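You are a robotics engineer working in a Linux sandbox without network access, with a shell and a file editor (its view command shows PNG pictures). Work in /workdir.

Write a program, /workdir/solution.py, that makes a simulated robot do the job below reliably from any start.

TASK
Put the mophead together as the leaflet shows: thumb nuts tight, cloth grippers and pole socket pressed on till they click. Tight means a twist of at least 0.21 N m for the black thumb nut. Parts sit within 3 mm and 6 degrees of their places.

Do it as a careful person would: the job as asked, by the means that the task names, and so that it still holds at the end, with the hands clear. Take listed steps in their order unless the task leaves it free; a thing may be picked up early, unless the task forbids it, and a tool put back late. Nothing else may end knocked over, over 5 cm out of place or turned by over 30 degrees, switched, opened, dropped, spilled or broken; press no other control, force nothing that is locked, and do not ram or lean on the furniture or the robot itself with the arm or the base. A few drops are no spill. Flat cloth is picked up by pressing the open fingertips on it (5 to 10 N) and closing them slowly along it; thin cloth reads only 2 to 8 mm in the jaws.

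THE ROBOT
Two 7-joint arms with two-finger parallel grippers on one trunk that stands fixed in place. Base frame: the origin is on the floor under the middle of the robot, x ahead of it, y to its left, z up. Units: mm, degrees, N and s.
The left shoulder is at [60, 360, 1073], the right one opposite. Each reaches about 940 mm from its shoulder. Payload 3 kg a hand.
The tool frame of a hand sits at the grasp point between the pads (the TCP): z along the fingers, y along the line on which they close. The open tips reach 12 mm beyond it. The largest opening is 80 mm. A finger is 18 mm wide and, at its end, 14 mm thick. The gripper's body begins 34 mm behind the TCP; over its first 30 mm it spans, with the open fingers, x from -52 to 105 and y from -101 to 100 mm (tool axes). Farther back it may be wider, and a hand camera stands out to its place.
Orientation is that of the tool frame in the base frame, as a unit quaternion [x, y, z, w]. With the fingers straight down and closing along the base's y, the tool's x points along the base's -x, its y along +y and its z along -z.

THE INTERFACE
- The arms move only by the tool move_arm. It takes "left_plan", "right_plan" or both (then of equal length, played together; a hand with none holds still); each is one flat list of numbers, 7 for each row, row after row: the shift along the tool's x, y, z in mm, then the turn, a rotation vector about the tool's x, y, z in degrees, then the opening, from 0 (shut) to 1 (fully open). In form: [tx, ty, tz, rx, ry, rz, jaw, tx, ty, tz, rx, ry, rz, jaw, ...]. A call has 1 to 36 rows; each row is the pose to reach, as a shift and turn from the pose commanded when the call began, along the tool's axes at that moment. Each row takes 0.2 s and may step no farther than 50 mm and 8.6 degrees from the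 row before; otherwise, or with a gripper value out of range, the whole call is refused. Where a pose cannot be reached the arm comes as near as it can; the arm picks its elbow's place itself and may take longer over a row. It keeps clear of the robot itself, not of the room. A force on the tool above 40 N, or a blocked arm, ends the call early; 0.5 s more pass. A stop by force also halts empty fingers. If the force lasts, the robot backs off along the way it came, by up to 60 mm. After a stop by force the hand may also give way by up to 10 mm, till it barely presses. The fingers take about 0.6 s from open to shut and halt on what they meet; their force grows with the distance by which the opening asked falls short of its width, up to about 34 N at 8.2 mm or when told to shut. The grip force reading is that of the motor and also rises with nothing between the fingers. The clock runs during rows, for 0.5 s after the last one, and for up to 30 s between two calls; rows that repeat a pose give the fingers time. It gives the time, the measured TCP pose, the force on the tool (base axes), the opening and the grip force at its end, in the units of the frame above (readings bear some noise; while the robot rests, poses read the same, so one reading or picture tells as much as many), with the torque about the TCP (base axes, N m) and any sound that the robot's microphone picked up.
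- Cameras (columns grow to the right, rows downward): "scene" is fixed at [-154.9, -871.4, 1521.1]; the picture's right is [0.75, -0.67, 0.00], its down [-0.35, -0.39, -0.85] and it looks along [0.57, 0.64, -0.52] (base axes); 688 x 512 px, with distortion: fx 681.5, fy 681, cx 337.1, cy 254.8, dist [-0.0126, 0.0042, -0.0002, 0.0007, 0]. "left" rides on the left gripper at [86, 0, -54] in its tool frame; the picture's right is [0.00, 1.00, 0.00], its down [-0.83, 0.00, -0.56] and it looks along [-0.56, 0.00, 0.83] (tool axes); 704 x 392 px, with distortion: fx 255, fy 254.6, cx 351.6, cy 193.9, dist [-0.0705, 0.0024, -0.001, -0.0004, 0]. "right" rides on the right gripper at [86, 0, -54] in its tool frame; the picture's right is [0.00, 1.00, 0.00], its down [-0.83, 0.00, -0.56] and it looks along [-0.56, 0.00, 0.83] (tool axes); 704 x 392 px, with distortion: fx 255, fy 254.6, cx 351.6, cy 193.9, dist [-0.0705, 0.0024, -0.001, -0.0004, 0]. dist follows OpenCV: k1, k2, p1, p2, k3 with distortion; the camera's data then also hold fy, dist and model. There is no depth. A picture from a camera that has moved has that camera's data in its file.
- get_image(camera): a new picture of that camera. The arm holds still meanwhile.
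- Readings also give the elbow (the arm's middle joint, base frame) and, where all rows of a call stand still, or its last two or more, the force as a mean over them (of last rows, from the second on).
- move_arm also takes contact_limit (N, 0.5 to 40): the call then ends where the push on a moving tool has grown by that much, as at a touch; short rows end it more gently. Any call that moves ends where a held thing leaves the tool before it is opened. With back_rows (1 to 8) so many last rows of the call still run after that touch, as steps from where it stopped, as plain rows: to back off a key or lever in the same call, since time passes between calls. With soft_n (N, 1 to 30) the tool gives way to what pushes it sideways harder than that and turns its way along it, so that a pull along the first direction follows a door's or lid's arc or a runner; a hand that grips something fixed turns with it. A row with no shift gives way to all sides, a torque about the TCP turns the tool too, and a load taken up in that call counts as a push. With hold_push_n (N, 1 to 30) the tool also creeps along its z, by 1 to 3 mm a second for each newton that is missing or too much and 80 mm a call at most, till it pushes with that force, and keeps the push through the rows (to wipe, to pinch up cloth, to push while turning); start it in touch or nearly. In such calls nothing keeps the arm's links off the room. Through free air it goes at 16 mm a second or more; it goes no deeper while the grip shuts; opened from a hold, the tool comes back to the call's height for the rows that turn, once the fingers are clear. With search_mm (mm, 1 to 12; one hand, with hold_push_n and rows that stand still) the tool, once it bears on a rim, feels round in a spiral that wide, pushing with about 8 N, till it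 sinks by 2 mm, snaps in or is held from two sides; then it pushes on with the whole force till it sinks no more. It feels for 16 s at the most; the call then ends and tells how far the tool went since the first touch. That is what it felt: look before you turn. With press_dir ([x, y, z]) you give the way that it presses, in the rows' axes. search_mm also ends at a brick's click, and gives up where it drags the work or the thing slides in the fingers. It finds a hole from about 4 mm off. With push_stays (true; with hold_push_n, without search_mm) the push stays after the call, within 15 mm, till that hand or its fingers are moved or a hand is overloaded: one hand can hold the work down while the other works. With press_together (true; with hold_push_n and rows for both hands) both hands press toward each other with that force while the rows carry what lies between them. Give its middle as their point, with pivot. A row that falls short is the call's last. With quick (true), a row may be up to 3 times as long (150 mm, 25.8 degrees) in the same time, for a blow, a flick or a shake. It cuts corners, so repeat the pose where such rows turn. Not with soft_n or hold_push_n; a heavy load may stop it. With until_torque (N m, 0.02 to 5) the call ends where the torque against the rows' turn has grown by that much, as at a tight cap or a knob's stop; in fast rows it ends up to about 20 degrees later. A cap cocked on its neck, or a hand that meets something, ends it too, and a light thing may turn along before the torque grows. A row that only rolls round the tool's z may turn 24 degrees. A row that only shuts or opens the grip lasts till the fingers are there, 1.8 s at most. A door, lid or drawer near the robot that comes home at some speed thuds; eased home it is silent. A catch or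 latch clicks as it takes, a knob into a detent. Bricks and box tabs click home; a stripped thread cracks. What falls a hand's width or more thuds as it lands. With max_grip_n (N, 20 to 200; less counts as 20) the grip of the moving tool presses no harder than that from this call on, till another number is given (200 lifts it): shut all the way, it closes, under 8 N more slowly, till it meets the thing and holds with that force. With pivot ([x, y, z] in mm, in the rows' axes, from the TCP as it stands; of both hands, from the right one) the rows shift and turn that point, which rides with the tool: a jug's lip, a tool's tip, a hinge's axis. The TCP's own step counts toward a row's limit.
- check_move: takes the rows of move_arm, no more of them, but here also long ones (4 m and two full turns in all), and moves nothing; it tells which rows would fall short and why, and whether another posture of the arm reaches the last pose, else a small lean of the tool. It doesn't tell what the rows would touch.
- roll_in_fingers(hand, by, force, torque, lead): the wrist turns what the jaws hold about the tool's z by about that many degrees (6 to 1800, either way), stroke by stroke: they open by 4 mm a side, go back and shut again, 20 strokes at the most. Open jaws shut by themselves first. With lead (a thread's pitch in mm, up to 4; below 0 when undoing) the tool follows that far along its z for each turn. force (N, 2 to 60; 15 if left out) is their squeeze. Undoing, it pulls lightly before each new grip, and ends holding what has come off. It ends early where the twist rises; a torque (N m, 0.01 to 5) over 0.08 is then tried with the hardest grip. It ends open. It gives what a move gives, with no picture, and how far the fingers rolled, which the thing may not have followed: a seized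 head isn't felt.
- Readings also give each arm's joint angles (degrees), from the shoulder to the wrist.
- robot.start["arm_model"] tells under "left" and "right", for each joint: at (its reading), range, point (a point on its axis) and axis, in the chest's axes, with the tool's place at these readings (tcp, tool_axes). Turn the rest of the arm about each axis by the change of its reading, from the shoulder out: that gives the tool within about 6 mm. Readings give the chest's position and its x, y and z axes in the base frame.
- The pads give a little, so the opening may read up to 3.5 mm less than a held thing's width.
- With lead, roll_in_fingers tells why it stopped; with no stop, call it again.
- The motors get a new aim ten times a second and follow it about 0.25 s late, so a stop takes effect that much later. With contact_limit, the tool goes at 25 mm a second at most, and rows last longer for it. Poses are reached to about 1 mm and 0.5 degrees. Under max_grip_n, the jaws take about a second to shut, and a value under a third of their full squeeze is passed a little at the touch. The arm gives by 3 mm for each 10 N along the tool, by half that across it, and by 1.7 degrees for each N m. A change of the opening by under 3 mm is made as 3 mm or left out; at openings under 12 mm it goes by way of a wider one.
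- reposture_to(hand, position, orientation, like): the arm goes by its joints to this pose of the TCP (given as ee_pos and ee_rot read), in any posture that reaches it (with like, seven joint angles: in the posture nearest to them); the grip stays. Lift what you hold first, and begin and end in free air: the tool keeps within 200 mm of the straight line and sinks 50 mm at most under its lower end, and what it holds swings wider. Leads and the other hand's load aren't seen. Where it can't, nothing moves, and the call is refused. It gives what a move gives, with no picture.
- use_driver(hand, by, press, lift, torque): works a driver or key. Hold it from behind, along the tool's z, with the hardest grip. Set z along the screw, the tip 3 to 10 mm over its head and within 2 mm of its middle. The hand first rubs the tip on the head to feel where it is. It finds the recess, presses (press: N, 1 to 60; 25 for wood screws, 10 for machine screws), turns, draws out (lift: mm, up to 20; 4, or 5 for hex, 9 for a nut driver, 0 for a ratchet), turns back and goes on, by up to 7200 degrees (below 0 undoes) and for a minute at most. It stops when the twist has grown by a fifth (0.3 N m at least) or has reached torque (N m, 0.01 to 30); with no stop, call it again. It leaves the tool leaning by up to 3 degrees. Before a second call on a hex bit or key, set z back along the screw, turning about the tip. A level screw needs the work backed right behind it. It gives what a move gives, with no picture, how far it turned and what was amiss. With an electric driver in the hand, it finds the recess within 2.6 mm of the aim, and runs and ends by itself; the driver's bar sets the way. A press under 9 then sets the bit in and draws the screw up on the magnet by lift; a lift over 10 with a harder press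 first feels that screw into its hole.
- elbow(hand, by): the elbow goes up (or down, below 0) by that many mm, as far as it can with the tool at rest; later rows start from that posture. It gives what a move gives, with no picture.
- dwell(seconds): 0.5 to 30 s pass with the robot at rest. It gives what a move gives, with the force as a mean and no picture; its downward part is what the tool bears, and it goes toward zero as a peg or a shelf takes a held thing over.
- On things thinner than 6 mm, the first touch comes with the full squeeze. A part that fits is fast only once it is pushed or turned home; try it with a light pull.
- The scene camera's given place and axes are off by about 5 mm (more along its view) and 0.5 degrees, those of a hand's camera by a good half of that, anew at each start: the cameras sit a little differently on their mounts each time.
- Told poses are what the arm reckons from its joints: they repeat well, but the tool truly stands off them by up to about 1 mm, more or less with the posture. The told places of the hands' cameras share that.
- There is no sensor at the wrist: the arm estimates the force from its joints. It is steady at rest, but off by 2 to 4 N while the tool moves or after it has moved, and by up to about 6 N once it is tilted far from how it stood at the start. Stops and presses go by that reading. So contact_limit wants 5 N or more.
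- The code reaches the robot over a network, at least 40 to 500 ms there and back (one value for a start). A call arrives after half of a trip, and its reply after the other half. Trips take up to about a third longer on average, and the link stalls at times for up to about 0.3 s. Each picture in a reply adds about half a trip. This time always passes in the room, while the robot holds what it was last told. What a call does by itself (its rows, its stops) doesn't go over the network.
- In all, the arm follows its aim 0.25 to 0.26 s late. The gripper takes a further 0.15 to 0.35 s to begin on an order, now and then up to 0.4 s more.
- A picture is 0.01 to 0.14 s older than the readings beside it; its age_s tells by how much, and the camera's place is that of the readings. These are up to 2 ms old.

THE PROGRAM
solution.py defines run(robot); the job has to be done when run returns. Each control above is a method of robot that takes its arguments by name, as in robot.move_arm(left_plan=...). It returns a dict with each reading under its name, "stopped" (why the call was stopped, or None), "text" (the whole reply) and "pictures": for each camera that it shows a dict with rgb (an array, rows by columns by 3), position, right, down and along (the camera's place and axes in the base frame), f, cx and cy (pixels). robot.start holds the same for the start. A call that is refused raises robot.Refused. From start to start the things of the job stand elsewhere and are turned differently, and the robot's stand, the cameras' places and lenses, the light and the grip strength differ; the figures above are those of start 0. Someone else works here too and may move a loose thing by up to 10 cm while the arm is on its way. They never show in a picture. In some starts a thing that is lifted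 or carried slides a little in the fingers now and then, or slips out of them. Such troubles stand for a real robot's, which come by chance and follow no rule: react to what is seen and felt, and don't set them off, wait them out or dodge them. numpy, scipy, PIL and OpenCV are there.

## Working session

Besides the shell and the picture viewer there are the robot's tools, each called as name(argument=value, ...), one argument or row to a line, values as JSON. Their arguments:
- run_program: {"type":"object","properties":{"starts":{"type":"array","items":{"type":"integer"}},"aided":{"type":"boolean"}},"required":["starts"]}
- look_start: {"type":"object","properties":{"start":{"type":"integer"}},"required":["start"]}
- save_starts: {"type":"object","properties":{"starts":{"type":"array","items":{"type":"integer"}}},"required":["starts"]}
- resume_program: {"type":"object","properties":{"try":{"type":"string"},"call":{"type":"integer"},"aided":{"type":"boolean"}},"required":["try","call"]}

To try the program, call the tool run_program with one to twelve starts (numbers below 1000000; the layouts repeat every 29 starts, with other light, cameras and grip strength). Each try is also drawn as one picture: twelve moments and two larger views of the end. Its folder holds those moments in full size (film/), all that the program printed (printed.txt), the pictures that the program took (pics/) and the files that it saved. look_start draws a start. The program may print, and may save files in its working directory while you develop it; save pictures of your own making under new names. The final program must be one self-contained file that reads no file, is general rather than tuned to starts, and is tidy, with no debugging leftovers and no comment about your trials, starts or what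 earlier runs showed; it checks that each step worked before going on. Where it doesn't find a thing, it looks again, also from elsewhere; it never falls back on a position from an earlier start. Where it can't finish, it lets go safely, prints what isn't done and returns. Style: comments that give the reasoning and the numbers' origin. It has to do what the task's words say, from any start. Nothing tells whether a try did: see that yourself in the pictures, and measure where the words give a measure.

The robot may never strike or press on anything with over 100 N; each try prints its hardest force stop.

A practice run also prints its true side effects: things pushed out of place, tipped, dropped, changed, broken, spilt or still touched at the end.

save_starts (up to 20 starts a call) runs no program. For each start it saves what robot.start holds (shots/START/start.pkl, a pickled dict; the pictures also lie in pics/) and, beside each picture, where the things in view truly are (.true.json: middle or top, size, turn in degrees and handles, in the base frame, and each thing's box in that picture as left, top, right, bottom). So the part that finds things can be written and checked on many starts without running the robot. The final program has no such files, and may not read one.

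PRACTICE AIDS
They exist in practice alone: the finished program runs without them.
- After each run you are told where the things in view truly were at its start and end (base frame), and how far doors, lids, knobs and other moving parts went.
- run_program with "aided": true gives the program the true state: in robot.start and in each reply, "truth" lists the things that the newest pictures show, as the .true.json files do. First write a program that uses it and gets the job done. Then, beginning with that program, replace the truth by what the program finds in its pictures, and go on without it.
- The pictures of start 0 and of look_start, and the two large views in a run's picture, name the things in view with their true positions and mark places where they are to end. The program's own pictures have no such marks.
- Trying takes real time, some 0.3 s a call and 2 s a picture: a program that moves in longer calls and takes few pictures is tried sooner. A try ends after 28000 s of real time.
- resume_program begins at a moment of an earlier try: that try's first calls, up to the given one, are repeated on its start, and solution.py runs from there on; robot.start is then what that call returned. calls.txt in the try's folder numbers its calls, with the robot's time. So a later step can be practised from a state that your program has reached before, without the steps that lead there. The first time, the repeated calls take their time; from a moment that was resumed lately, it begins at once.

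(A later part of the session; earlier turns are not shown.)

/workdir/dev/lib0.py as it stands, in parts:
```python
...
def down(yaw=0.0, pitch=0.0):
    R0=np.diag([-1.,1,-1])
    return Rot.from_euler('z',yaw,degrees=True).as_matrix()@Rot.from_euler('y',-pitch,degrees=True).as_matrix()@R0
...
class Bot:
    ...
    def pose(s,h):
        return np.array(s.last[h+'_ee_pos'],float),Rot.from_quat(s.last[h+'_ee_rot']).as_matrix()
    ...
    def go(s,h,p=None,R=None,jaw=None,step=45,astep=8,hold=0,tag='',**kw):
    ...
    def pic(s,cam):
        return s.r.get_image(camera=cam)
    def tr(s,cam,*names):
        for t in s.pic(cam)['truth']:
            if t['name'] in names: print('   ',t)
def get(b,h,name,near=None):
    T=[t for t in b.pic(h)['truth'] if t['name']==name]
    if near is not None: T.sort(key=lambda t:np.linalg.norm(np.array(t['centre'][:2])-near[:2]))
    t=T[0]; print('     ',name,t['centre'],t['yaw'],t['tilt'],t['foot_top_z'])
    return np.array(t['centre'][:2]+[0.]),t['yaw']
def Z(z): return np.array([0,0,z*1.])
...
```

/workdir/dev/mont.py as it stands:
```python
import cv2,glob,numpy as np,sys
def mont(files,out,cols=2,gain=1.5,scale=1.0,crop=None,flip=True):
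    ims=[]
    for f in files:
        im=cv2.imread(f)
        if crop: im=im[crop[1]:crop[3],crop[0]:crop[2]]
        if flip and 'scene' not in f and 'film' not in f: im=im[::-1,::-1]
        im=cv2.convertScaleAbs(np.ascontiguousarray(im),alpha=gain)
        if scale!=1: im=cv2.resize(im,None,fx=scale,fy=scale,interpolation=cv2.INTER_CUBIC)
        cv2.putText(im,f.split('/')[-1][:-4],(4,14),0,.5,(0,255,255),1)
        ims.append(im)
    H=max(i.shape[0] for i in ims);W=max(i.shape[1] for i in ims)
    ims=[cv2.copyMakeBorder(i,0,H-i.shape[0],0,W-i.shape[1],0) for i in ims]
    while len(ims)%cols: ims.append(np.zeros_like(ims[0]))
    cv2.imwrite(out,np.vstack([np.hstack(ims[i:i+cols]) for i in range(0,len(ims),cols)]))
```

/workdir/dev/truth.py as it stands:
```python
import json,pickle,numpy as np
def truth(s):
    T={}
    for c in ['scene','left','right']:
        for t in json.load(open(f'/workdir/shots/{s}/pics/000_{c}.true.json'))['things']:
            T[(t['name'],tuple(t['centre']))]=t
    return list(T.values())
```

```bash
cd /workdir; cat solution.py; cat dev/m1.py; cat shots/0/pics/000_scene.true.json | head -150
```

```text
import numpy as np, cv2, pickle
from scipy.spatial.transform import Rotation as Rot
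np.set_printoptions(precision=2,suppress=True,linewidth=200)
def down(yaw=0.0, pitch=0.0):
    R0=np.diag([-1.,1,-1])
    return Rot.from_euler('z',yaw,degrees=True).as_matrix()@Rot.from_euler('y',-pitch,degrees=True).as_matrix()@R0
STD=('time','left','right','chest')
class Bot:
    def __init__(s,robot):
        s.r=robot; s.last=robot.start; s.jaw={h:(1 if robot.start[h+'_grip_force']<8 and robot.start[h+'_width']>75 else 0) for h in('left','right')}
        s.cmd={h:s.pose(h) for h in('left','right')}
    def pose(s,h):
        return np.array(s.last[h+'_ee_pos'],float),Rot.from_quat(s.last[h+'_ee_rot']).as_matrix()
    def show(s,h,tag=''):
        r=s.last;p,R=s.pose(h);pc,Rc=s.cmd[h]
        ex=[l for l in r['text'].split('\n') if not l.startswith(STD)]
        print(tag,'t',r['time'],p,'err',p-pc,Rot.from_matrix(R@Rc.T).as_rotvec(degrees=True),'F',r[h+'_ft_force'],'M',r[h+'_moment'],'w',r[h+'_width'],r[h+'_grip_force'],ex)
    def go(s,h,p=None,R=None,jaw=None,step=45,astep=8,hold=0,tag='',**kw):
        p0,R0=s.cmd[h]
        p=p0 if p is None else np.array(p,float); R=R0 if R is None else R
        if jaw is not None: s.jaw[h]=jaw
        d=R0.T@(p-p0); rv=Rot.from_matrix(R0.T@R).as_rotvec(degrees=True)
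        n=int(max(1,np.ceil(np.linalg.norm(d)/step),np.ceil(np.linalg.norm(rv)/astep)))
        rows=[]
        for i in list(range(1,n+1))+[n]*hold: rows+=list(d*i/n)+list(rv*i/n)+[s.jaw[h]]
        s.last=s.r.move_arm(**{h+'_plan':[float(x) for x in rows]},**kw)
        s.cmd[h]=(p,R)
        s.show(h,tag)
        if s.last['stopped'] or 'hold_push_n' in kw or 'soft_n' in kw: s.cmd[h]=s.pose(h)
        return s.last
    def fine(s,h,p,R=None,n=2):
        R=s.cmd[h][1] if R is None else R
        for i in range(n):
            q,Q=s.pose(h)
            if np.linalg.norm(q-p)<.2: break
            s.go(h,s.cmd[h][0]+p-q,R@Q.T@s.cmd[h][1],hold=1,tag='  fine')
    def pic(s,cam):
        return s.r.get_image(camera=cam)
    def tr(s,cam,*names):
        for t in s.pic(cam)['truth']:
            if t['name'] in names: print('   ',t)
def get(b,h,name,near=None):
    T=[t for t in b.pic(h)['truth'] if t['name']==name]
    if near is not None: T.sort(key=lambda t:np.linalg.norm(np.array(t['centre'][:2])-near[:2]))
    t=T[0]; print('     ',name,t['centre'],t['yaw'],t['tilt'],t['foot_top_z'])
    return np.array(t['centre'][:2]+[0.]),t['yaw']
def Z(z): return np.array([0,0,z*1.])
def frame(b,h):
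    c,y=get(b,h,'mop frame');a=np.radians(-92.24);u=np.array([np.cos(a),np.sin(a),0]);v=np.array([-u[1],u[0],0])
    return c,u,v
def check(b,h,path):
    p0,R0=b.cmd[h];rows=[];pp,RR=p0,R0
    for p,R in path:
        rows+=list(R0.T@(np.array(p)-p0))+list(Rot.from_matrix(R0.T@R).as_rotvec(degrees=True))+[1]
    return b.r.check_move(**{h+'_plan':[float(x) for x in rows]})['text']
def run(robot):
    b=Bot(robot)
    h='right'; b.jaw[h]=.5
    b.go(h,b.cmd[h][0]+Z(70),hold=2); b.cmd[h]=b.pose(h)
    b.go('left',b.cmd['left'][0]+Z(80),hold=2); b.cmd['left']=b.pose('left')
    b.go('left',[450,450,1000],down(),jaw=1)
    G=np.array([687,-255,0.])
    b.go(h,G+Z(850),down(),jaw=.6)
    b.go(h,G+Z(754),step=20,hold=1);b.pic(h)
    b.go(h,jaw=0,tag='grip');b.pic(h)
    b.go(h,G+Z(850))
    c,y=get(b,h,'swivel post')
    b.go(h,c+Z(850),down(90));b.pic(h)
    b.go(h,c+Z(830),hold=1);get(b,h,'yellow marker ring')
    b.go(h,c+Z(788),step=3,contact_limit=6,tag='touch');get(b,h,'yellow marker ring')
    b.go(h,jaw=.5,tag='open')
    b.go(h,b.cmd[h][0]+Z(80),hold=2); b.cmd[h]=b.pose(h);get(b,h,'yellow marker ring')
    b.go(h,[480,-250,900],down(),jaw=.6)
    for F in [(450,-110),(450,140),(550,0),(660,-90),(660,60)]:
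        for psi in (0,30,60,90,120):
            out=[]
            for pitch in (-90,-75):
                y=psi-180
                path=[([480,-250,900],down(y/2)),([480,-250,900],down(y,pitch/3))]+[([(480+F[0])/2,(-250+F[1])/2,920],down(y,pitch*2/3)),([*F,900],down(y,pitch)),([*F,850],down(y,pitch))]
                out.append(check(b,h,path)[:150])
            print(F,psi,out)
import sys;sys.path.insert(0,'dev')
from cam import *
from scipy.optimize import least_squares
from scipy.ndimage import map_coordinates
cams=[Cam(f'runs/004_start0/pics/{n:03d}_right.png') for n in (2,4,7,9,14,16,20,22,26,29)]
def holes(x):
    a=np.radians(x[2]);u=np.array([np.cos(a),np.sin(a)]);v=np.array([-u[1],u[0]])
    return [np.r_[x[:2]+i*x[3]*u+j*x[4]*v,x[5]] for i in(1,-1) for j in(1,-1)]
th=np.linspace(0,2*np.pi,40,endpoint=False);cs=np.c_[np.cos(th),np.sin(th),0*th]
x=np.r_[603,-53,-92,105,26,754,10.5,np.zeros(6)]
for it,rng in enumerate([14,6,3,2,2]):
    obs=[]
    for ci,c in enumerate(cams):
        g=cv2.GaussianBlur(c.im[...,0].astype(np.float32),(0,0),.7)
        for hi,H in enumerate(holes(x)):
            uv=c.proj(H+cs*x[6],x[7:]);n=c.proj(H+cs*(x[6]+.1),x[7:])-uv;n/=np.linalg.norm(n,axis=1)[:,None]
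            if uv.min()<5 or uv[:,0].max()>698 or uv[:,1].max()>275 or np.linalg.norm(H-c.p)>260 or (H-c.p)@c.R[2]<60: continue
            t=np.arange(-rng,rng+.01,.1);S=uv[:,None]+n[:,None]*t[None,:,None]
            pr=map_coordinates(g,[S[...,1],S[...,0]],order=3);d=np.gradient(pr,axis=1)
            k=d.argmax(1);obs.append((ci,hi,uv+n*t[k][:,None],n))
    def res(x):
        H=holes(x)
        return np.concatenate([((cams[ci].proj(H[hi]+cs*x[6],x[7:])-q)*n).sum(1) for ci,hi,q,n in obs]+[x[7:10]/3*.3,x[10:]/.3*.3])
    r=least_squares(res,x,loss='soft_l1',f_scale=.3);x=r.x
    print(len(obs),np.round(x,2),np.median(abs(r.fun)))
np.save('dev/corr0r.npy',x)
for c in cams:c.corr=x[7:]
out=[cams[1].rect(x[:2],x[2],300,110,6,754),cams[1].rect(x[:2],x[2],300,110,6,768),cams[2].rect(x[:2],x[2],300,110,6,768)]
for o in out:
    o[:]=cv2.convertScaleAbs(o,alpha=2)
    for i in range(-150,150,10): cv2.line(o,(900+i*6,325),(900+i*6,335),(0,255,255))
    for i in range(-50,50,10): cv2.line(o,(895,330+i*6),(905,330+i*6),(0,255,255))
cv2.imwrite('pics/a.png',np.vstack(out))
{"time_s": 0.0, "things": [{"name": "mop frame", "centre": [603.0, -53.0, 764.0], "size": [270.0, 100.0, 48.0], "yaw": -92.0, "tilt": 0, "foot_top_z": [740.0, 788.0], "box": [280, 250, 401, 331]}, {"name": "swivel post", "centre": [662.0, 137.0, 768.0], "size": [49.0, 26.0, 56.0], "yaw": -131.0, "tilt": 0, "foot_top_z": [740.0, 796.0], "box": [294, 220, 306, 248]}, {"name": "keeper plate", "centre": [465.0, -43.0, 756.0], "size": [128.0, 42.0, 8.0], "yaw": -93.0, "tilt": 0, "foot_top_z": [752.0, 760.0], "box": [253, 289, 308, 331]}, {"name": "yellow marker ring", "centre": [687.0, -255.0, 746.0], "size": [30.0, 30.0, 12.0], "yaw": -149.0, "tilt": 0, "foot_top_z": [740.0, 752.0], "box": [435, 311, 451, 326]},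 {"name": "pole socket", "centre": [553.0, -245.0, 754.0], "size": [28.0, 28.0, 70.0], "yaw": -173.0, "tilt": 90, "foot_top_z": [740.0, 768.0], "box": [371, 326, 408, 359]}, {"name": "black thumb nut", "centre": [408.0, -55.0, 746.0], "size": [28.0, 28.0, 12.0], "yaw": -4.0, "tilt": 0, "foot_top_z": [740.0, 752.0], "box": [251, 321, 266, 336]}, {"name": "black thumb nut", "centre": [399.0, -200.0, 746.0], "size": [28.0, 28.0, 12.0], "yaw": 49.0, "tilt": 0, "foot_top_z": [740.0, 752.0], "box": [298, 364, 315, 380]}, {"name": "cloth gripper", "centre": [567.0, 191.0, 748.0], "size": [30.0, 30.0, 16.0], "yaw": -66.0, "tilt": 0, "foot_top_z": [740.0, 756.0], "box": [243, 239, 257, 251]}, {"name": "cloth gripper", "centre": [459.0, 93.0, 748.0], "size": [30.0, 30.0, 16.0], "yaw": -115.0, "tilt": 0, "foot_top_z": [740.0, 756.0], "box": [227, 276, 243, 289]}, {"name": "cloth gripper", "centre": [506.0, 253.0, 748.0], "size": [30.0, 30.0, 16.0], "yaw": -97.0, "tilt": 0, "foot_top_z": [740.0, 756.0], "box": [204, 238, 218, 249]}, {"name": "cloth gripper", "centre": [404.0, 112.0, 748.0], "size": [30.0, 30.0, 16.0], "yaw": -9.0, "tilt": 0, "foot_top_z": [740.0, 756.0], "box": [198, 282, 214, 295]}, {"name": "new filter", "centre": [650.0, 290.0, 770.0], "size": [26.0, 26.0, 60.0], "yaw": -90.0, "tilt": 0, "foot_top_z": [740.0, 800.0], "box": [248, 195, 260, 222]}, {"name": "wooden rest", "centre": [465.0, -43.0, 746.0], "size": [100.0, 24.0, 12.0], "yaw": -93.0, "tilt": 0, "foot_top_z": [740.0, 752.0]}, {"name": "vacuum motor unit", "centre": [730.0, 400.0, 808.0], "size": [56.0, 56.0, 121.0], "yaw": -90.0, "tilt": 0, "foot_top_z": [748.0, 869.0], "box": [240, 142, 265, 183]}, {"name": "scrap tray", "centre": [760.0, 255.0, 755.0], "size": [120.0, 100.0, 30.0], "yaw": -90.0, "tilt":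 0, "foot_top_z": [740.0, 770.0], "box": [269, 186, 331, 224]}, {"name": "mophead leaflet", "centre": [837.0, -63.0, 873.0], "size": [420.0, 193.0, 265.0], "yaw": -88.0, "tilt": 0, "foot_top_z": [740.0, 1005.0], "box": [322, 132, 539, 312]}]}
```

View /workdir/start0/pics/000_scene.png

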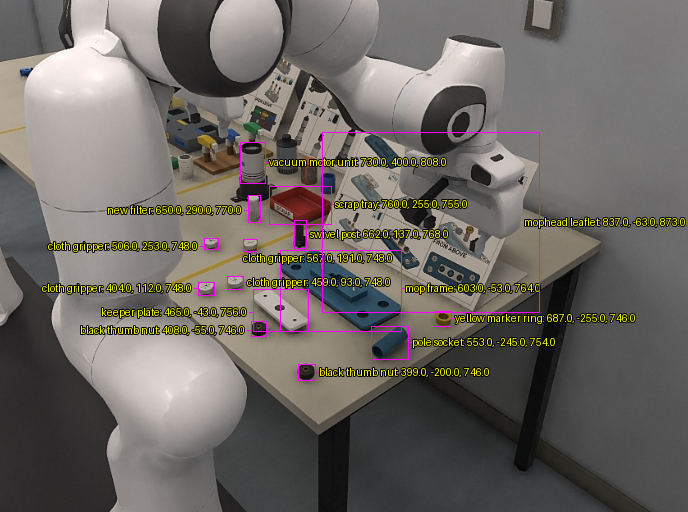

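```bash
cd /workdir; ls runs/004_start0/pics | head -80 | tr '\n' ' '; cat runs/012_start0/calls.txt | cut -c1-150 | tail -50; python3 -c "
import sys;sys.path.insert(0,'dev')
from truth import *
for s in range(29):
    T=truth(s)
    d={}
    for t in T: d.setdefault(t['name'],[]).append(t)
    f=d['mop frame'][0]
    def p(n):
        return ' '.join('(%d,%d,%d)'%(t['centre'][0],t['centre'][1],t['yaw']) for t in d.get(n,[]))
    print(s,'F',p('mop frame'),'S',p('pole socket'),'P',p('swivel post'),'K',p('keeper plate'),'R',p('yellow marker ring'),'N',p('black thumb nut'),'G',p('cloth gripper'),'L',p('mophead leaflet'),'T',p('scrap tray'))
"
```

```text
000_left.json 000_left.png 000_right.json 000_right.png 000_scene.json 000_scene.png 002_right.json 002_right.png 004_right.json 004_right.png 007_right.json 007_right.png 009_right.json 009_right.png 011_right.json 011_right.png 014_right.json 014_right.png 016_right.json 016_right.png 020_right.json 020_right.png 022_right.json 022_right.png 026_right.json 026_right.png 029_right.json 029_right.png 032_right.json 032_right.png 036_left.json 036_left.png 038_left.json 038_left.png 041_left.json 041_left.png 043_left.json 043_left.png 045_left.json 045_left.png 246 476.6 s check_move
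247 476.7 s check_move
248 476.9 s check_move
249 477.0 s check_move
250 477.2 s check_move
251 477.4 s check_move
252 477.5 s check_move
253 477.7 s check_move
254 477.8 s check_move
255 478.0 s check_move
256 478.1 s check_move
257 478.3 s check_move
258 478.4 s check_move
259 478.6 s check_move
260 478.8 s check_move
261 478.9 s check_move
262 479.1 s check_move
263 479.2 s check_move
264 479.4 s check_move
265 479.5 s check_move
266 479.7 s check_move
267 479.8 s check_move
268 480.0 s check_move
269 480.1 s check_move
270 480.3 s check_move
271 480.5 s check_move
272 480.6 s check_move
273 480.8 s check_move
274 480.9 s check_move
275 481.1 s check_move
276 481.2 s check_move
277 481.4 s check_move
278 481.6 s check_move
279 481.7 s check_move
280 481.9 s check_move
281 482.0 s check_move
282 482.2 s check_move
283 482.4 s check_move
284 482.5 s check_move
285 482.7 s check_move
286 482.8 s check_move
287 483.0 s check_move
288 483.1 s check_move
289 483.3 s check_move
290 483.4 s check_move
291 483.6 s check_move
292 483.8 s check_move
293 483.9 s check_move
294 484.1 s check_move
295 484.2 s check_move
0 F (603,-53,-92) S (553,-245,-173) P (662,137,-131) K (465,-43,-93) R (687,-255,-149) N (408,-55,-4) (399,-200,49) G (567,191,-66) (459,93,-115) (506,253,-97) (404,112,-9) L (837,-63,-88) T (760,255,-90)
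1 F (483,62,-91) S (589,54,-35) P (384,273,-180) K (370,102,-91) R (443,-141,48) N (359,-28,118) (276,142,90) G (484,337,62) (596,251,77) (293,-126,-12) (580,-28,-84) L (744,65,-89) T (660,355,-90)
2 F (524,119,-93) S (333,36,-101) P (527,361,91) K (410,102,-96) R (364,-59,-105) N (399,269,-119) (330,-112,120) G (343,197,39) (648,243,-67) (578,350,28) (510,-75,133) L (802,82,-91) T (710,405,-90)
3 F (590,5,-90) S (695,-23,-38) P (683,176,98) K (479,-18,-90) R (497,-128,-80) N (609,183,-99) (446,-205,-21) G (391,84,97) (520,221,171) (384,-80,-149) (518,-184,35) L (844,11,-90) T (760,305,-90)
4 F (558,35,97) S (573,-158,-79) P (331,240,94) K (400,38,-88) R (409,-97,11) N (430,256,126) (337,-91,-9) G (430,356,26) (629,230,-143) (529,214,120) (328,-1,-124) L (778,30,-90) T (710,355,-90)
5 F (530,-65,-84) S (458,-301,-153) P (528,208,-44) K (416,-119,-98) R (331,-115,-34) N (427,5,104) (334,32,6) G (591,116,-18) (395,189,95) (631,19,130) (337,-203,-92) L  T (710,205,-90)
6 F (643,-85,90) S (508,-233,-49) P (622,174,-51) K (460,-45,-90) R (474,90,4) N (616,107,-15) (525,84,58) G (549,-96,44) (479,-143,73) (430,-231,27) (518,26,-25) L (837,-39,-88) T (760,255,-90)
7 F (630,-4,-88) S (738,-187,-21) P (494,118,-97) K (481,-40,-119) R (598,-208,96) N (439,118,101) (468,-173,-112) G (738,-47,-1) (734,163,60) (504,308,55) (735,30,-168) L (896,3,-88) T (810,305,-90)
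8 F (575,-51,76) S (427,-109,114) P (541,245,129) K (392,48,-73) R (542,-231,-158) N (315,157,-136) (396,195,-176) G (569,153,-169) (313,50,20) (424,-198,138) (347,-238,-16) L (793,-44,-86) T (710,255,-90)
9 F (458,-22,-90) S (292,-174,125) P (450,206,179) K (369,-123,-89) R (310,-14,115) N (575,-182,137) (292,-254,32) G (297,186,-169) (568,21,-104) (306,64,-162) (497,-272,59) L (739,-44,-88) T (660,255,-90)
10 F (521,-60,98) S (314,-125,-142) P (510,179,-136) K (408,8,-90) R (660,-68,40) N (560,251,-155) (650,21,87) G (399,-132,-102) (351,149,162) (601,167,-164) (349,23,32) L  T (710,305,-90)
11 F (514,-97,-98) S (647,-76,85) P (505,88,77) K (399,-91,-89) R (614,-284,25) N (647,33,-171) (330,-142,155) G (339,-88,120) (338,5,154) (372,73,77) (411,-292,149) L (794,-116,-93) T (710,205,-90)
12 F (625,61,89) S (497,-170,75) P (557,274,-55) K (520,-45,-77) R (407,-185,-125) N (477,252,154) (426,-62,-125) G (403,59,10) (415,168,167) (628,238,-140) (587,-211,173) L (879,-9,-91) T (760,305,-90)
13 F (454,-113,-93) S (528,-314,86) P (617,68,150) K (348,-85,-88) R (606,-241,-111) N (500,201,115) (286,-218,-121) G (504,65,119) (564,-76,-75) (319,18,88) (292,-73,173) L (770,-120,-88) T (660,205,-90)
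14 F (487,25,-85) S (329,132,47) P (382,237,-40) K (378,-25,-94) R (494,-158,-156) N (270,45,-24) (588,6,126) G (447,226,-104) (295,-10,10) (280,-155,38) (374,-135,71) L  T (660,305,-90)
15 F (490,-45,-90) S (397,5,70) P (323,66,-75) K (363,-129,-79) R (590,67,86) N (581,153,155) (584,-53,140) G (503,215,-155) (386,116,-37) (405,-253,-32) (588,-174,131) L  T (660,255,-90)
16 F (479,62,-83) S (600,-54,-106) P (344,268,-98) K (347,151,-71) R (294,-19,-151) N (589,176,-46) (556,-123,-11) G (592,62,-172) (398,252,-171) (496,313,139) (344,-105,108) L (752,34,-92) T (660,355,-90)
17 F (625,48,-100) S (514,-161,-54) P (762,186,-97) K (495,12,-93) R (746,-52,-123) N (435,-121,-58) (675,-172,61) G (658,229,-20) (501,285,93) (441,208,63) (411,66,180) L (910,-12,-93) T (810,305,-90)
18 F (540,5,-90) S (643,-75,117) P (618,222,51) K (413,81,-127) R (347,-134,-161) N (348,-47,-104) (553,201,112) G (633,110,-24) (471,285,99) (450,207,54) (416,-91,150) L (793,4,-92) T (710,305,-90)
19 F (502,66,-89) S (376,-177,44) P (375,227,-95) K (390,38,-69) R (599,-34,61) N (471,374,68) (607,85,168) G (608,192,51) (402,301,-71) (500,316,51) (522,-154,20) L (767,61,-89) T (710,355,-90)
20 F (664,34,81) S (526,-87,-100) P (395,197,22) K (458,38,-85) R (667,-197,-64) N (527,80,-101) (389,-44,36) G (544,9,169) (591,226,-86) (419,-203,35) (480,-174,136) L (865,-13,-87) T (760,305,-90)
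21 F (580,19,100) S (406,-181,-39) P (478,218,-115) K (471,-8,-90) R (658,-213,139) N (633,193,-90) (687,67,-178) G (483,-184,17) (392,79,167) (468,150,-88) (408,-77,139) L  T (760,305,-90)
22 F (465,-41,-92) S (330,-148,-172) P (393,178,-93) K (343,21,-78) R (578,-131,89) N (309,-225,87) (276,22,-21) G (533,190,-167) (289,173,-4) (334,-85,85) (567,-233,110) L (761,-62,-92) T (660,255,-90)
23 F (495,69,-92) S (370,-18,55) P (383,226,-167) K (378,110,-68) R (457,-106,47) N (288,72,177) (606,157,-36) G (456,337,138) (603,50,-25) (362,363,-172) (301,-140,0) L (743,52,-91) T (660,355,-90)
24 F (532,143,-98) S (544,-47,151) P (419,288,147) K (412,53,-79) R (361,154,-7) N (509,372,165) (630,72,-178) G (632,195,-79) (401,-72,-169) (352,392,-16) (333,225,47) L  T (710,405,-90)
25 F (526,-77,-84) S (377,-153,87) P (535,116,-6) K (383,25,-95) R (661,-173,-173) N (644,118,-147) (637,-66,91) G (429,-176,3) (359,164,88) (394,-236,-97) (648,-120,30) L  T (710,255,-90)
26 F (486,61,-91) S (591,26,10) P (428,-124,-70) K (330,-8,-85) R (268,-163,22) N (286,-107,-68) (611,83,-163) G (543,248,111) (392,364,26) (580,186,41) (265,-4,159) L  T (660,355,-90)
27 F (586,-75,-87) S (394,-162,-61) P (515,136,-174) K (456,-38,-114) R (469,-147,-123) N (573,208,-26) (688,-10,-46) G (429,92,-60) (660,129,-30) (503,212,17) (468,-207,97) L (844,-66,-88) T (760,255,-90)
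28 F (476,-37,-90) S (313,-254,-42) P (599,135,-99) K (356,-132,-112) R (360,-32,-180) N (609,-54,36) (585,-220,3) G (570,44,-56) (371,105,-86) (311,120,-21) (477,-220,67) L (763,-61,-87) T 
```

```bash
cd /workdir; python3 -c "
import sys;sys.path.insert(0,'dev')
from mont import *
fs=sorted(glob.glob('runs/004_start0/pics/*_right.png'))
print(len(fs))
mont(fs[:8],'pics/a.png',cols=2,gain=1.5)
"
```

```text
13
```

View /workdir/pics/a.png

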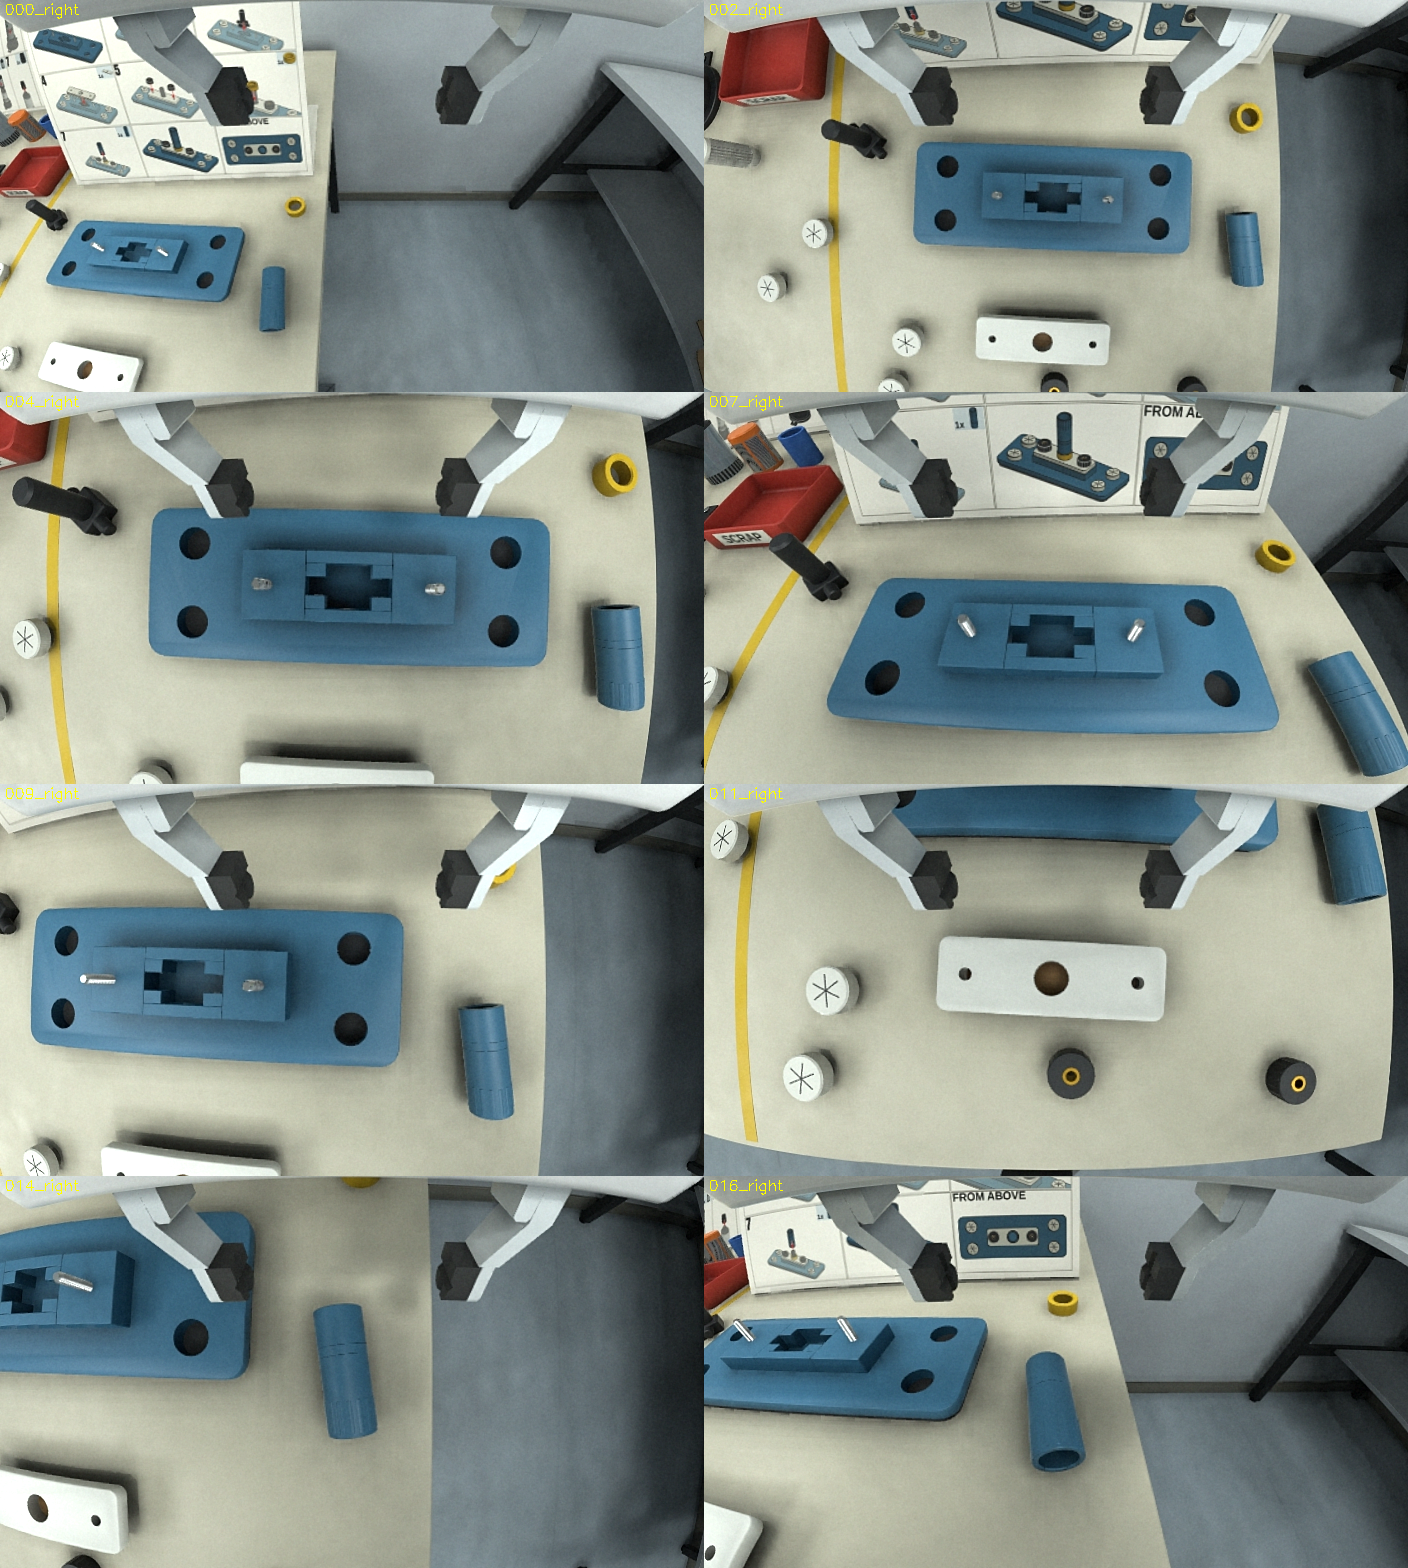

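```bash
cd /workdir; cp dev/lib0.py solution.py; cat >> solution.py <<'EOF'
def run(robot):
    b=Bot(robot)
    h='right'; b.jaw[h]=.6
    b.go('left',[450,450,1000],down(),jaw=1)
    S=np.array([553,-245,0.]); a=np.radians(-173); d=np.array([np.cos(a),np.sin(a),0])
    G=S+d*22
    R=down(7)
    b.go(h,G+Z(850),R,jaw=.6,hold=1);b.pic(h)
    b.go(h,G+Z(800),R,jaw=.6,hold=1);b.pic(h)
    b.go(h,G+Z(757),step=20,hold=1);b.pic(h)
    b.go(h,jaw=0,tag='grip');b.tr(h,'pole socket')
    b.go(h,G+Z(900));b.tr(h,'pole socket')
    c,y=get(b,h,'swivel post')
    b.go(h,[520,-250,920],down(-45,-20))
    b.go(h,[560,-200,920],down(-90,-55))
    b.go(h,[580,-150,920],down(-90,-90),hold=1);b.tr(h,'pole socket','swivel post');b.pic('scene')
    print(b.last['text'])
    b.go(h,c+Z(890),hold=1);b.tr(h,'pole socket','swivel post');b.pic('scene')
    print(b.last['text'])
    b.go('left',[520,200,950],down(-60,0));b.pic('left')
    b.go('left',[500,150,900],down(-110,20));b.pic('left')
EOF
```

```text
(no output)
```

resume_program(
  try="012_start0",
  call=245,
  aided=true,
)

```text
start 0: the program ran to its end; ended at 500 s after 24 calls; force stops 0; side effects: mh socket is still touched; picture: runs/013_start0/film.png
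truly, at the start (base frame, mm): mop frame middle [603.0, -53.0, 764.0], turned -92.0 degrees; swivel post middle [662.0, 137.0, 768.0], turned -131.0 degrees; keeper plate middle [465.0, -43.0, 756.0], turned -93.0 degrees; yellow marker ring middle [687.0, -255.0, 746.0], turned -149.0 degrees; pole socket middle [553.0, -245.0, 754.0], turned -173.0 degrees; black thumb nut middle [408.0, -55.0, 746.0], turned -4.0 degrees; black thumb nut middle [399.0, -200.0, 746.0], turned 49.0 degrees; cloth gripper middle [567.0, 191.0, 748.0], turned -66.0 degrees; cloth gripper middle [459.0, 93.0, 748.0], turned -115.0 degrees; cloth gripper middle [506.0, 253.0, 748.0], turned -97.0 degrees; cloth gripper middle [404.0, 112.0, 748.0], turned -9.0 degrees; new filter middle [650.0, 290.0, 770.0], turned -90.0 degrees; wooden rest middle [465.0, -43.0, 746.0], turned -93.0 degrees; vacuum motor unit middle [730.0, 400.0, 808.0], turned -90.0 degrees; scrap tray middle [760.0, 255.0, 755.0], turned -90.0 degrees; mophead leaflet middle [837.0, -63.0, 873.0], turned -88.0 degrees
truly, at the end (base frame, mm): mop frame middle [598.0, -62.0, 764.0], turned -91.0 degrees; swivel post middle [598.0, -62.0, 783.0], turned -90.0 degrees; keeper plate middle [598.0, -62.0, 773.0], turned -91.0 degrees; yellow marker ring middle [598.0, -63.0, 783.0], turned -59.0 degrees; pole socket middle [598.0, -60.0, 866.0], turned -90.0 degrees; black thumb nut middle [408.0, -55.0, 746.0], turned -4.0 degrees; black thumb nut middle [597.0, -110.0, 783.0], turned 37.0 degrees; cloth gripper middle [625.0, 40.0, 756.0], turned -65.0 degrees; cloth gripper middle [623.0, -166.0, 756.0], turned -113.0 degrees; cloth gripper middle [573.0, 41.0, 756.0], turned -96.0 degrees; cloth gripper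 middle [571.0, -165.0, 757.0], turned -12.0 degrees; wooden rest middle [465.0, -43.0, 746.0], turned -93.0 degrees; mophead leaflet middle [837.0, -63.0, 873.0], turned -88.0 degrees; new filter middle [650.0, 290.0, 770.0], turned -90.0 degrees; scrap tray middle [760.0, 255.0, 755.0], turned -90.0 degrees; vacuum motor unit middle [730.0, 400.0, 808.0], turned -90.0 degrees
5, -3.4] M [0.1, 0.1, 0.2] w 26.9 34.3 []
    {'name': 'swivel post', 'centre': [598.0, -62.0, 783.0], 'size': [49.0, 26.0, 56.0], 'yaw': -90.0, 'tilt': 0, 'foot_top_z': [755.0, 811.0]}
    {'name': 'pole socket', 'centre': [580.0, -147.0, 897.0], 'size': [28.0, 28.0, 70.0], 'yaw': -90.0, 'tilt': 1, 'foot_top_z': [862.0, 933.0]}
time: 492.0
left_ee_pos: [449.9, 449.8, 999.7]
left_ee_rot: [-0.001, 1.0, 0.001, 0.002]
left_ft_force: [-0.3, -0.5, -1.0]
left_moment: [-0.1, 0.07, 0.02]
left_width: 80.1
left_grip_force: 0.0
left_joint angles: [4.0, -21.0, -17.2, 151.4, -8.2, 48.9, -6.6]
left_elbow: [21.9, 386.9, 1396.0]
right_ee_pos: [580.4, -149.7, 919.4]
right_ee_rot: [-0.501, -0.499, -0.498, 0.501]
right_ft_force: [2.6, 0.5, -3.4]
right_moment: [0.1, 0.1, 0.2]
right_width: 26.9
right_grip_force: 34.3
right_joint angles: [-13.1, 31.6, 14.4, 122.2, 85.7, 83.7, 27.6]
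right_elbow: [292.0, -393.1, 1300.1]
right joints allow a turn about the tool's z of: [90.0, -230.0]
chest position: [-0.1, 0.1, 1073.0]
chest axes: [[1.0, 0.0, 0.0], [0.0, 1.0, 0.0], [0.0, 0.0, 1.0]]
 t 494.0 [598.  -61.3 888.3] err [ 0.   0.7 -1.7] [-0.11  0.34  0.23] F [3.0, 0.0, -1.8] M [-0.01, 0.08, 0.3] w 26.9 34.2 []
    {'name': 'swivel post', 'centre': [598.0, -62.0, 783.0], 'size': [49.0, 26.0, 56.0], 'yaw': -90.0, 'tilt': 0, 'foot_top_z': [755.0, 811.0]}
    {'name': 'pole socket', 'centre': [598.0, -60.0, 866.0], 'size': [28.0, 28.0, 70.0], 'yaw': -90.0, 'tilt': 1, 'foot_top_z': [831.0, 902.0]}
time: 494.0
left_ee_pos: [449.7, 450.0, 999.8]
left_ee_rot: [-0.001, 1.0, 0.001, 0.002]
left_ft_force: [0.2, 0.9, -0.5]
left_moment: [-0.17, 0.18, -0.06]
left_width: 80.1
left_grip_force: 0.1
left_joint angles: [4.0, -21.1, -17.2, 151.4, -8.2, 48.9, -6.6]
left_elbow: [21.9, 386.9, 1396.0]
right_ee_pos: [598.0, -61.3, 888.3]
right_ee_rot: [-0.501, -0.5, -0.497, 0.502]
right_ft_force: [3.0, 0.0, -1.8]
right_moment: [-0.01, 0.08, 0.3]
right_width: 26.9
right_grip_force: 34.2
right_joint angles: [-6.4, 39.6, 18.3, 114.9, 91.7, 76.1, 26.3]
right_elbow: [323.1, -363.1, 1266.8]
right joints allow a turn about the tool's z of: [90.0, -230.0]
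chest position: [-0.1, 0.1, 1073.0]
chest axes: [[1.0, 0.0001, 0.0001], [-0.0001, 1.0, 0.0001], [-0.0001, -0.0001, 1.0]]
 t 496.9 [520.3 199.6 949.9] err [ 0.3 -0.4 -0.1] [ 0.1  -0.06 -0.  ] F [-1.6, 0.2, -0.8] M [-0.04, -0.08, 0.0] w 80.1 0.0 []
 t 499.2 [499.7 150.3 899.6] err [-0.3  0.3 -0.4] [-0.13 -0.16 -0.23] F [0.9, 1.3, 1.1] M [-0.08, 0.28, -0.2] w 80.1 0.0 []
```

```bash
cd /workdir; python3 -c "
import sys;sys.path.insert(0,'dev')
from mont import *
fs=sorted(glob.glob('runs/013_start0/pics/*.png'))
print(fs)
fs=fs[-13:]
mont([f for f in fs if 'scene' not in f][-10:],'pics/a.png',cols=2,gain=1.5)
mont([f for f in fs if 'scene' in f][-2:],'pics/b.png',cols=2,gain=1.3)
"
```

```text
['runs/013_start0/pics/291_right.png', 'runs/013_start0/pics/293_right.png', 'runs/013_start0/pics/295_right.png', 'runs/013_start0/pics/297_right.png', 'runs/013_start0/pics/299_right.png', 'runs/013_start0/pics/300_right.png', 'runs/013_start0/pics/304_right.png', 'runs/013_start0/pics/305_scene.png', 'runs/013_start0/pics/307_right.png', 'runs/013_start0/pics/308_scene.png', 'runs/013_start0/pics/310_left.png', 'runs/013_start0/pics/312_left.png']
```

View /workdir/pics/a.png

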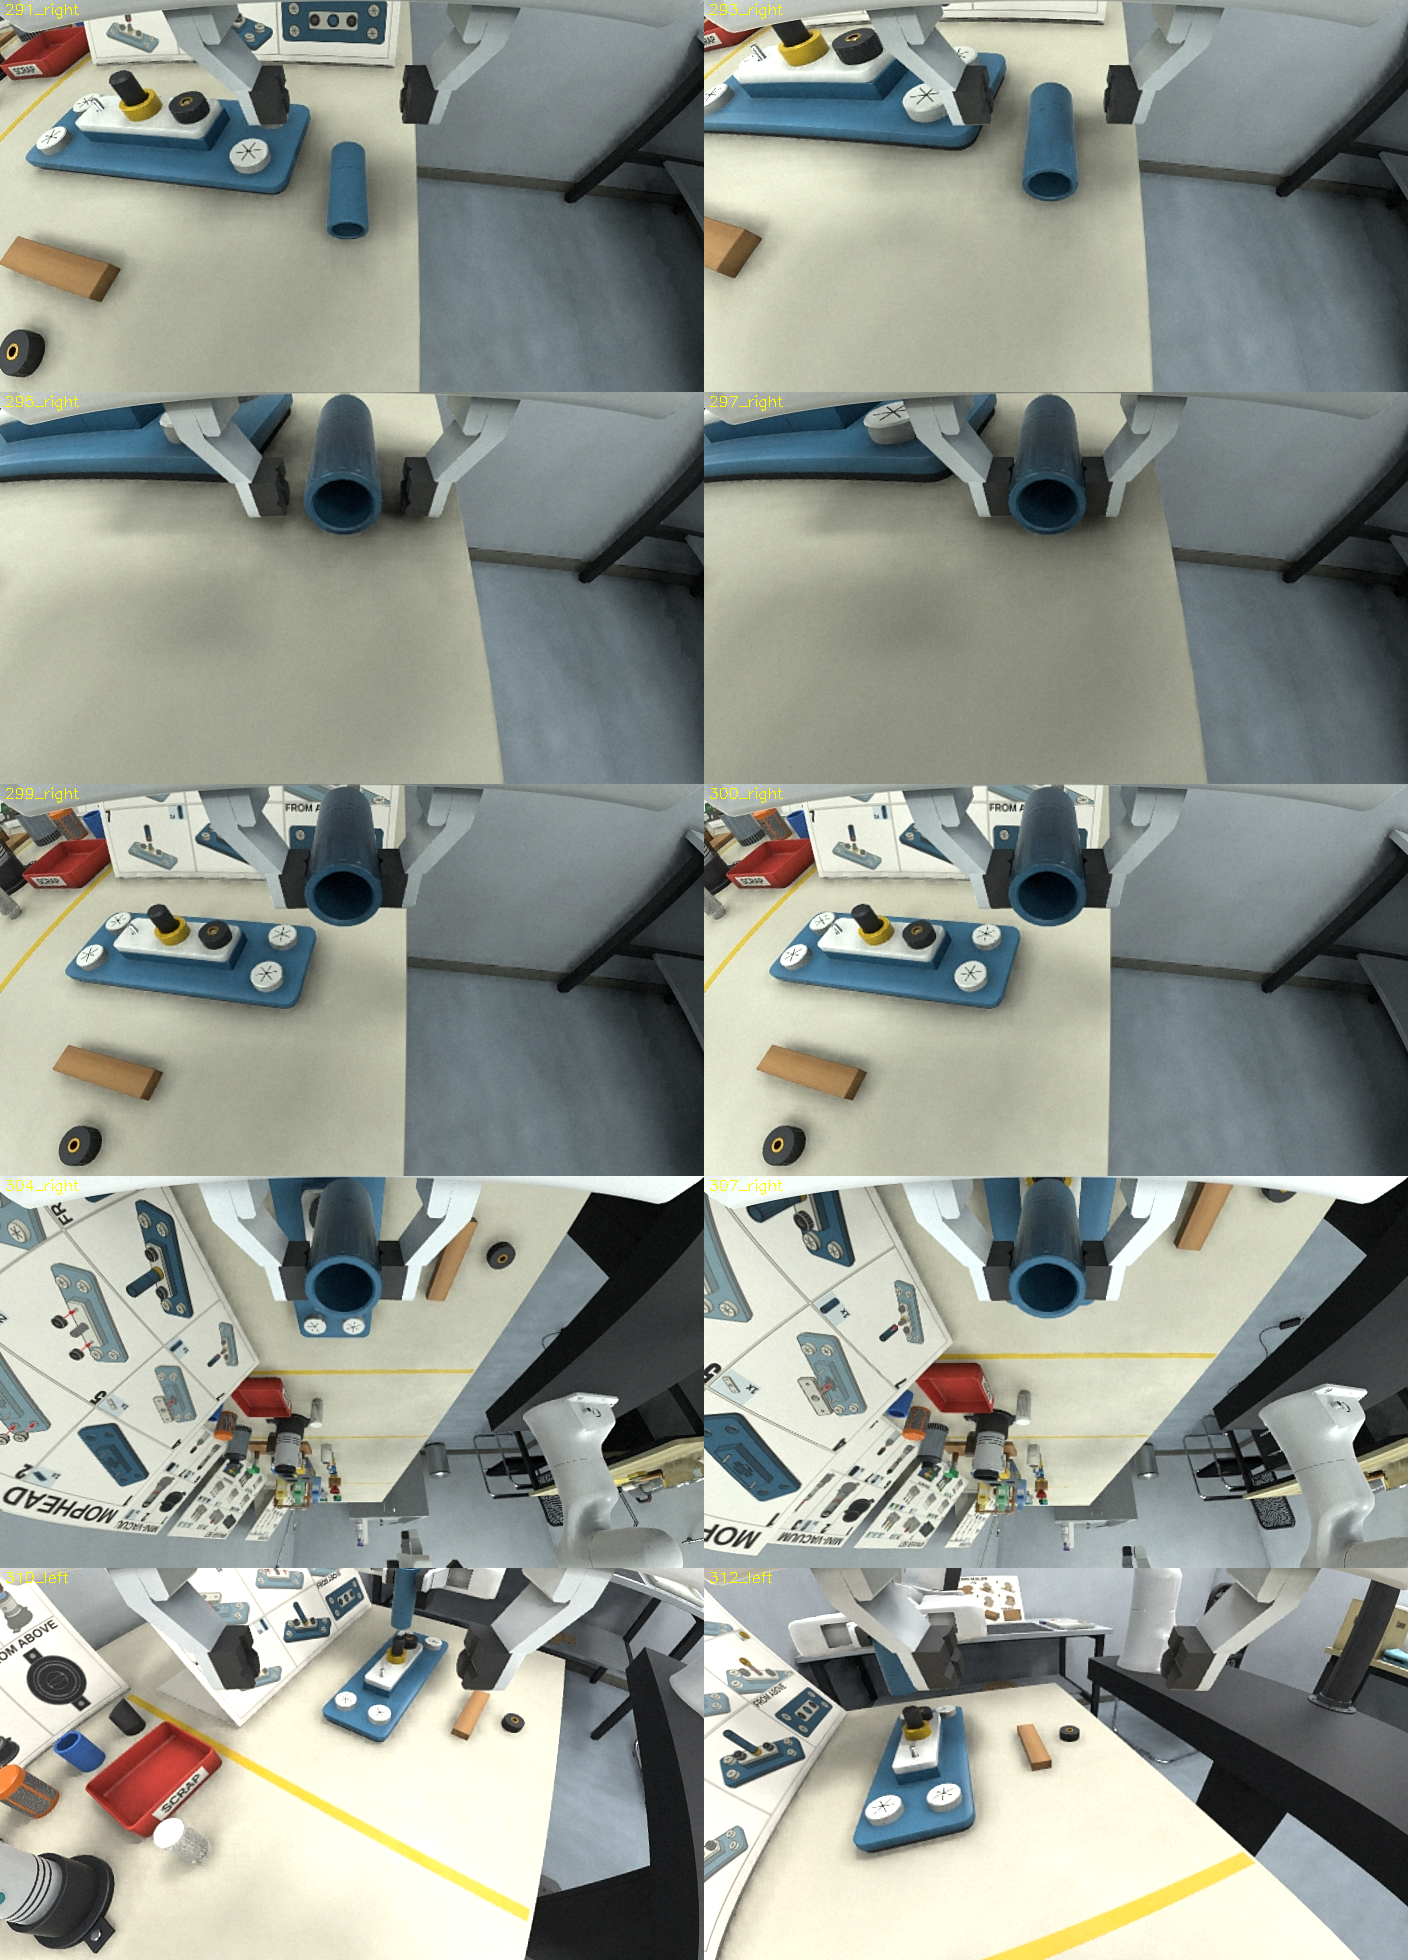

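View /workdir/pics/b.png

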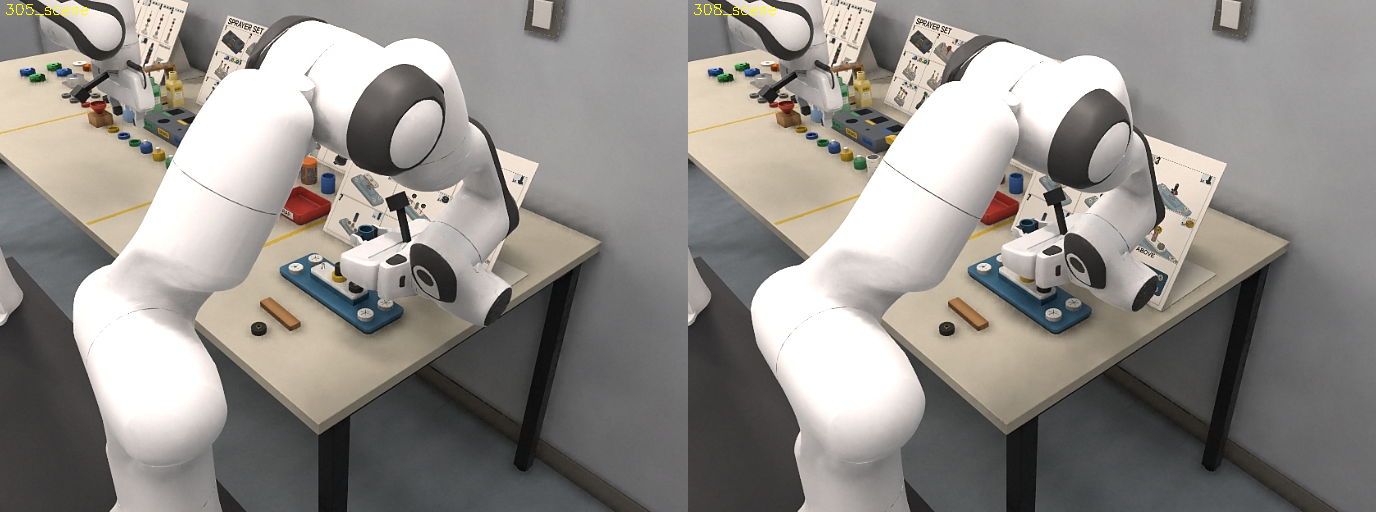

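```bash
cd /workdir; cp dev/lib0.py solution.py; cat >> solution.py <<'EOF'
def run(robot):
    b=Bot(robot)
    h='right'; b.jaw[h]=0
    b.go('left',[560,170,880],down(-100,0));b.pic('left')
    c,y=get(b,'left','swivel post')
    s,y=get(b,h,'pole socket')
    p=b.pose(h)[0]
    R=down(-90,-90)
    b.go(h,p+c-s+Z(-12),R,hold=1);b.tr(h,'pole socket','swivel post')
    p=b.cmd[h][0]
    b.go(h,p+Z(-32),step=2,contact_limit=6,tag='touch');b.tr(h,'pole socket','swivel post');b.pic('left')
    b.go(h,hold=3,hold_push_n=28,press_dir=[-1,0,0],search_mm=2,tag='push');b.tr(h,'pole socket','swivel post');b.pic('left')
    print(b.last['text'])
    b.go(h,hold=8,hold_push_n=30,press_dir=[-1,0,0],tag='push');b.tr(h,'pole socket','swivel post');b.pic('left')
    b.go(h,jaw=.6,hold=1)
    b.go(h,b.cmd[h][0]+[0,-40,30],hold=1);b.tr(h,'pole socket','swivel post');b.pic('left')
EOF
```

```text
(no output)
```

resume_program(
  try="013_start0",
  call=310,
  aided=true,
)

```text
refused: call: 1 to 269 in that try
```

```bash
cd /workdir; tail -12 runs/013_start0/calls.txt
```

```text
258 487.9 s move_arm
259 490.2 s move_arm
260 492.0 s move_arm
261 492.2 s get_image
262 492.4 s get_image
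263 494.0 s move_arm
264 494.1 s get_image
265 494.4 s get_image
266 496.9 s move_arm
267 497.1 s get_image
268 499.2 s move_arm
269 499.4 s get_image
```

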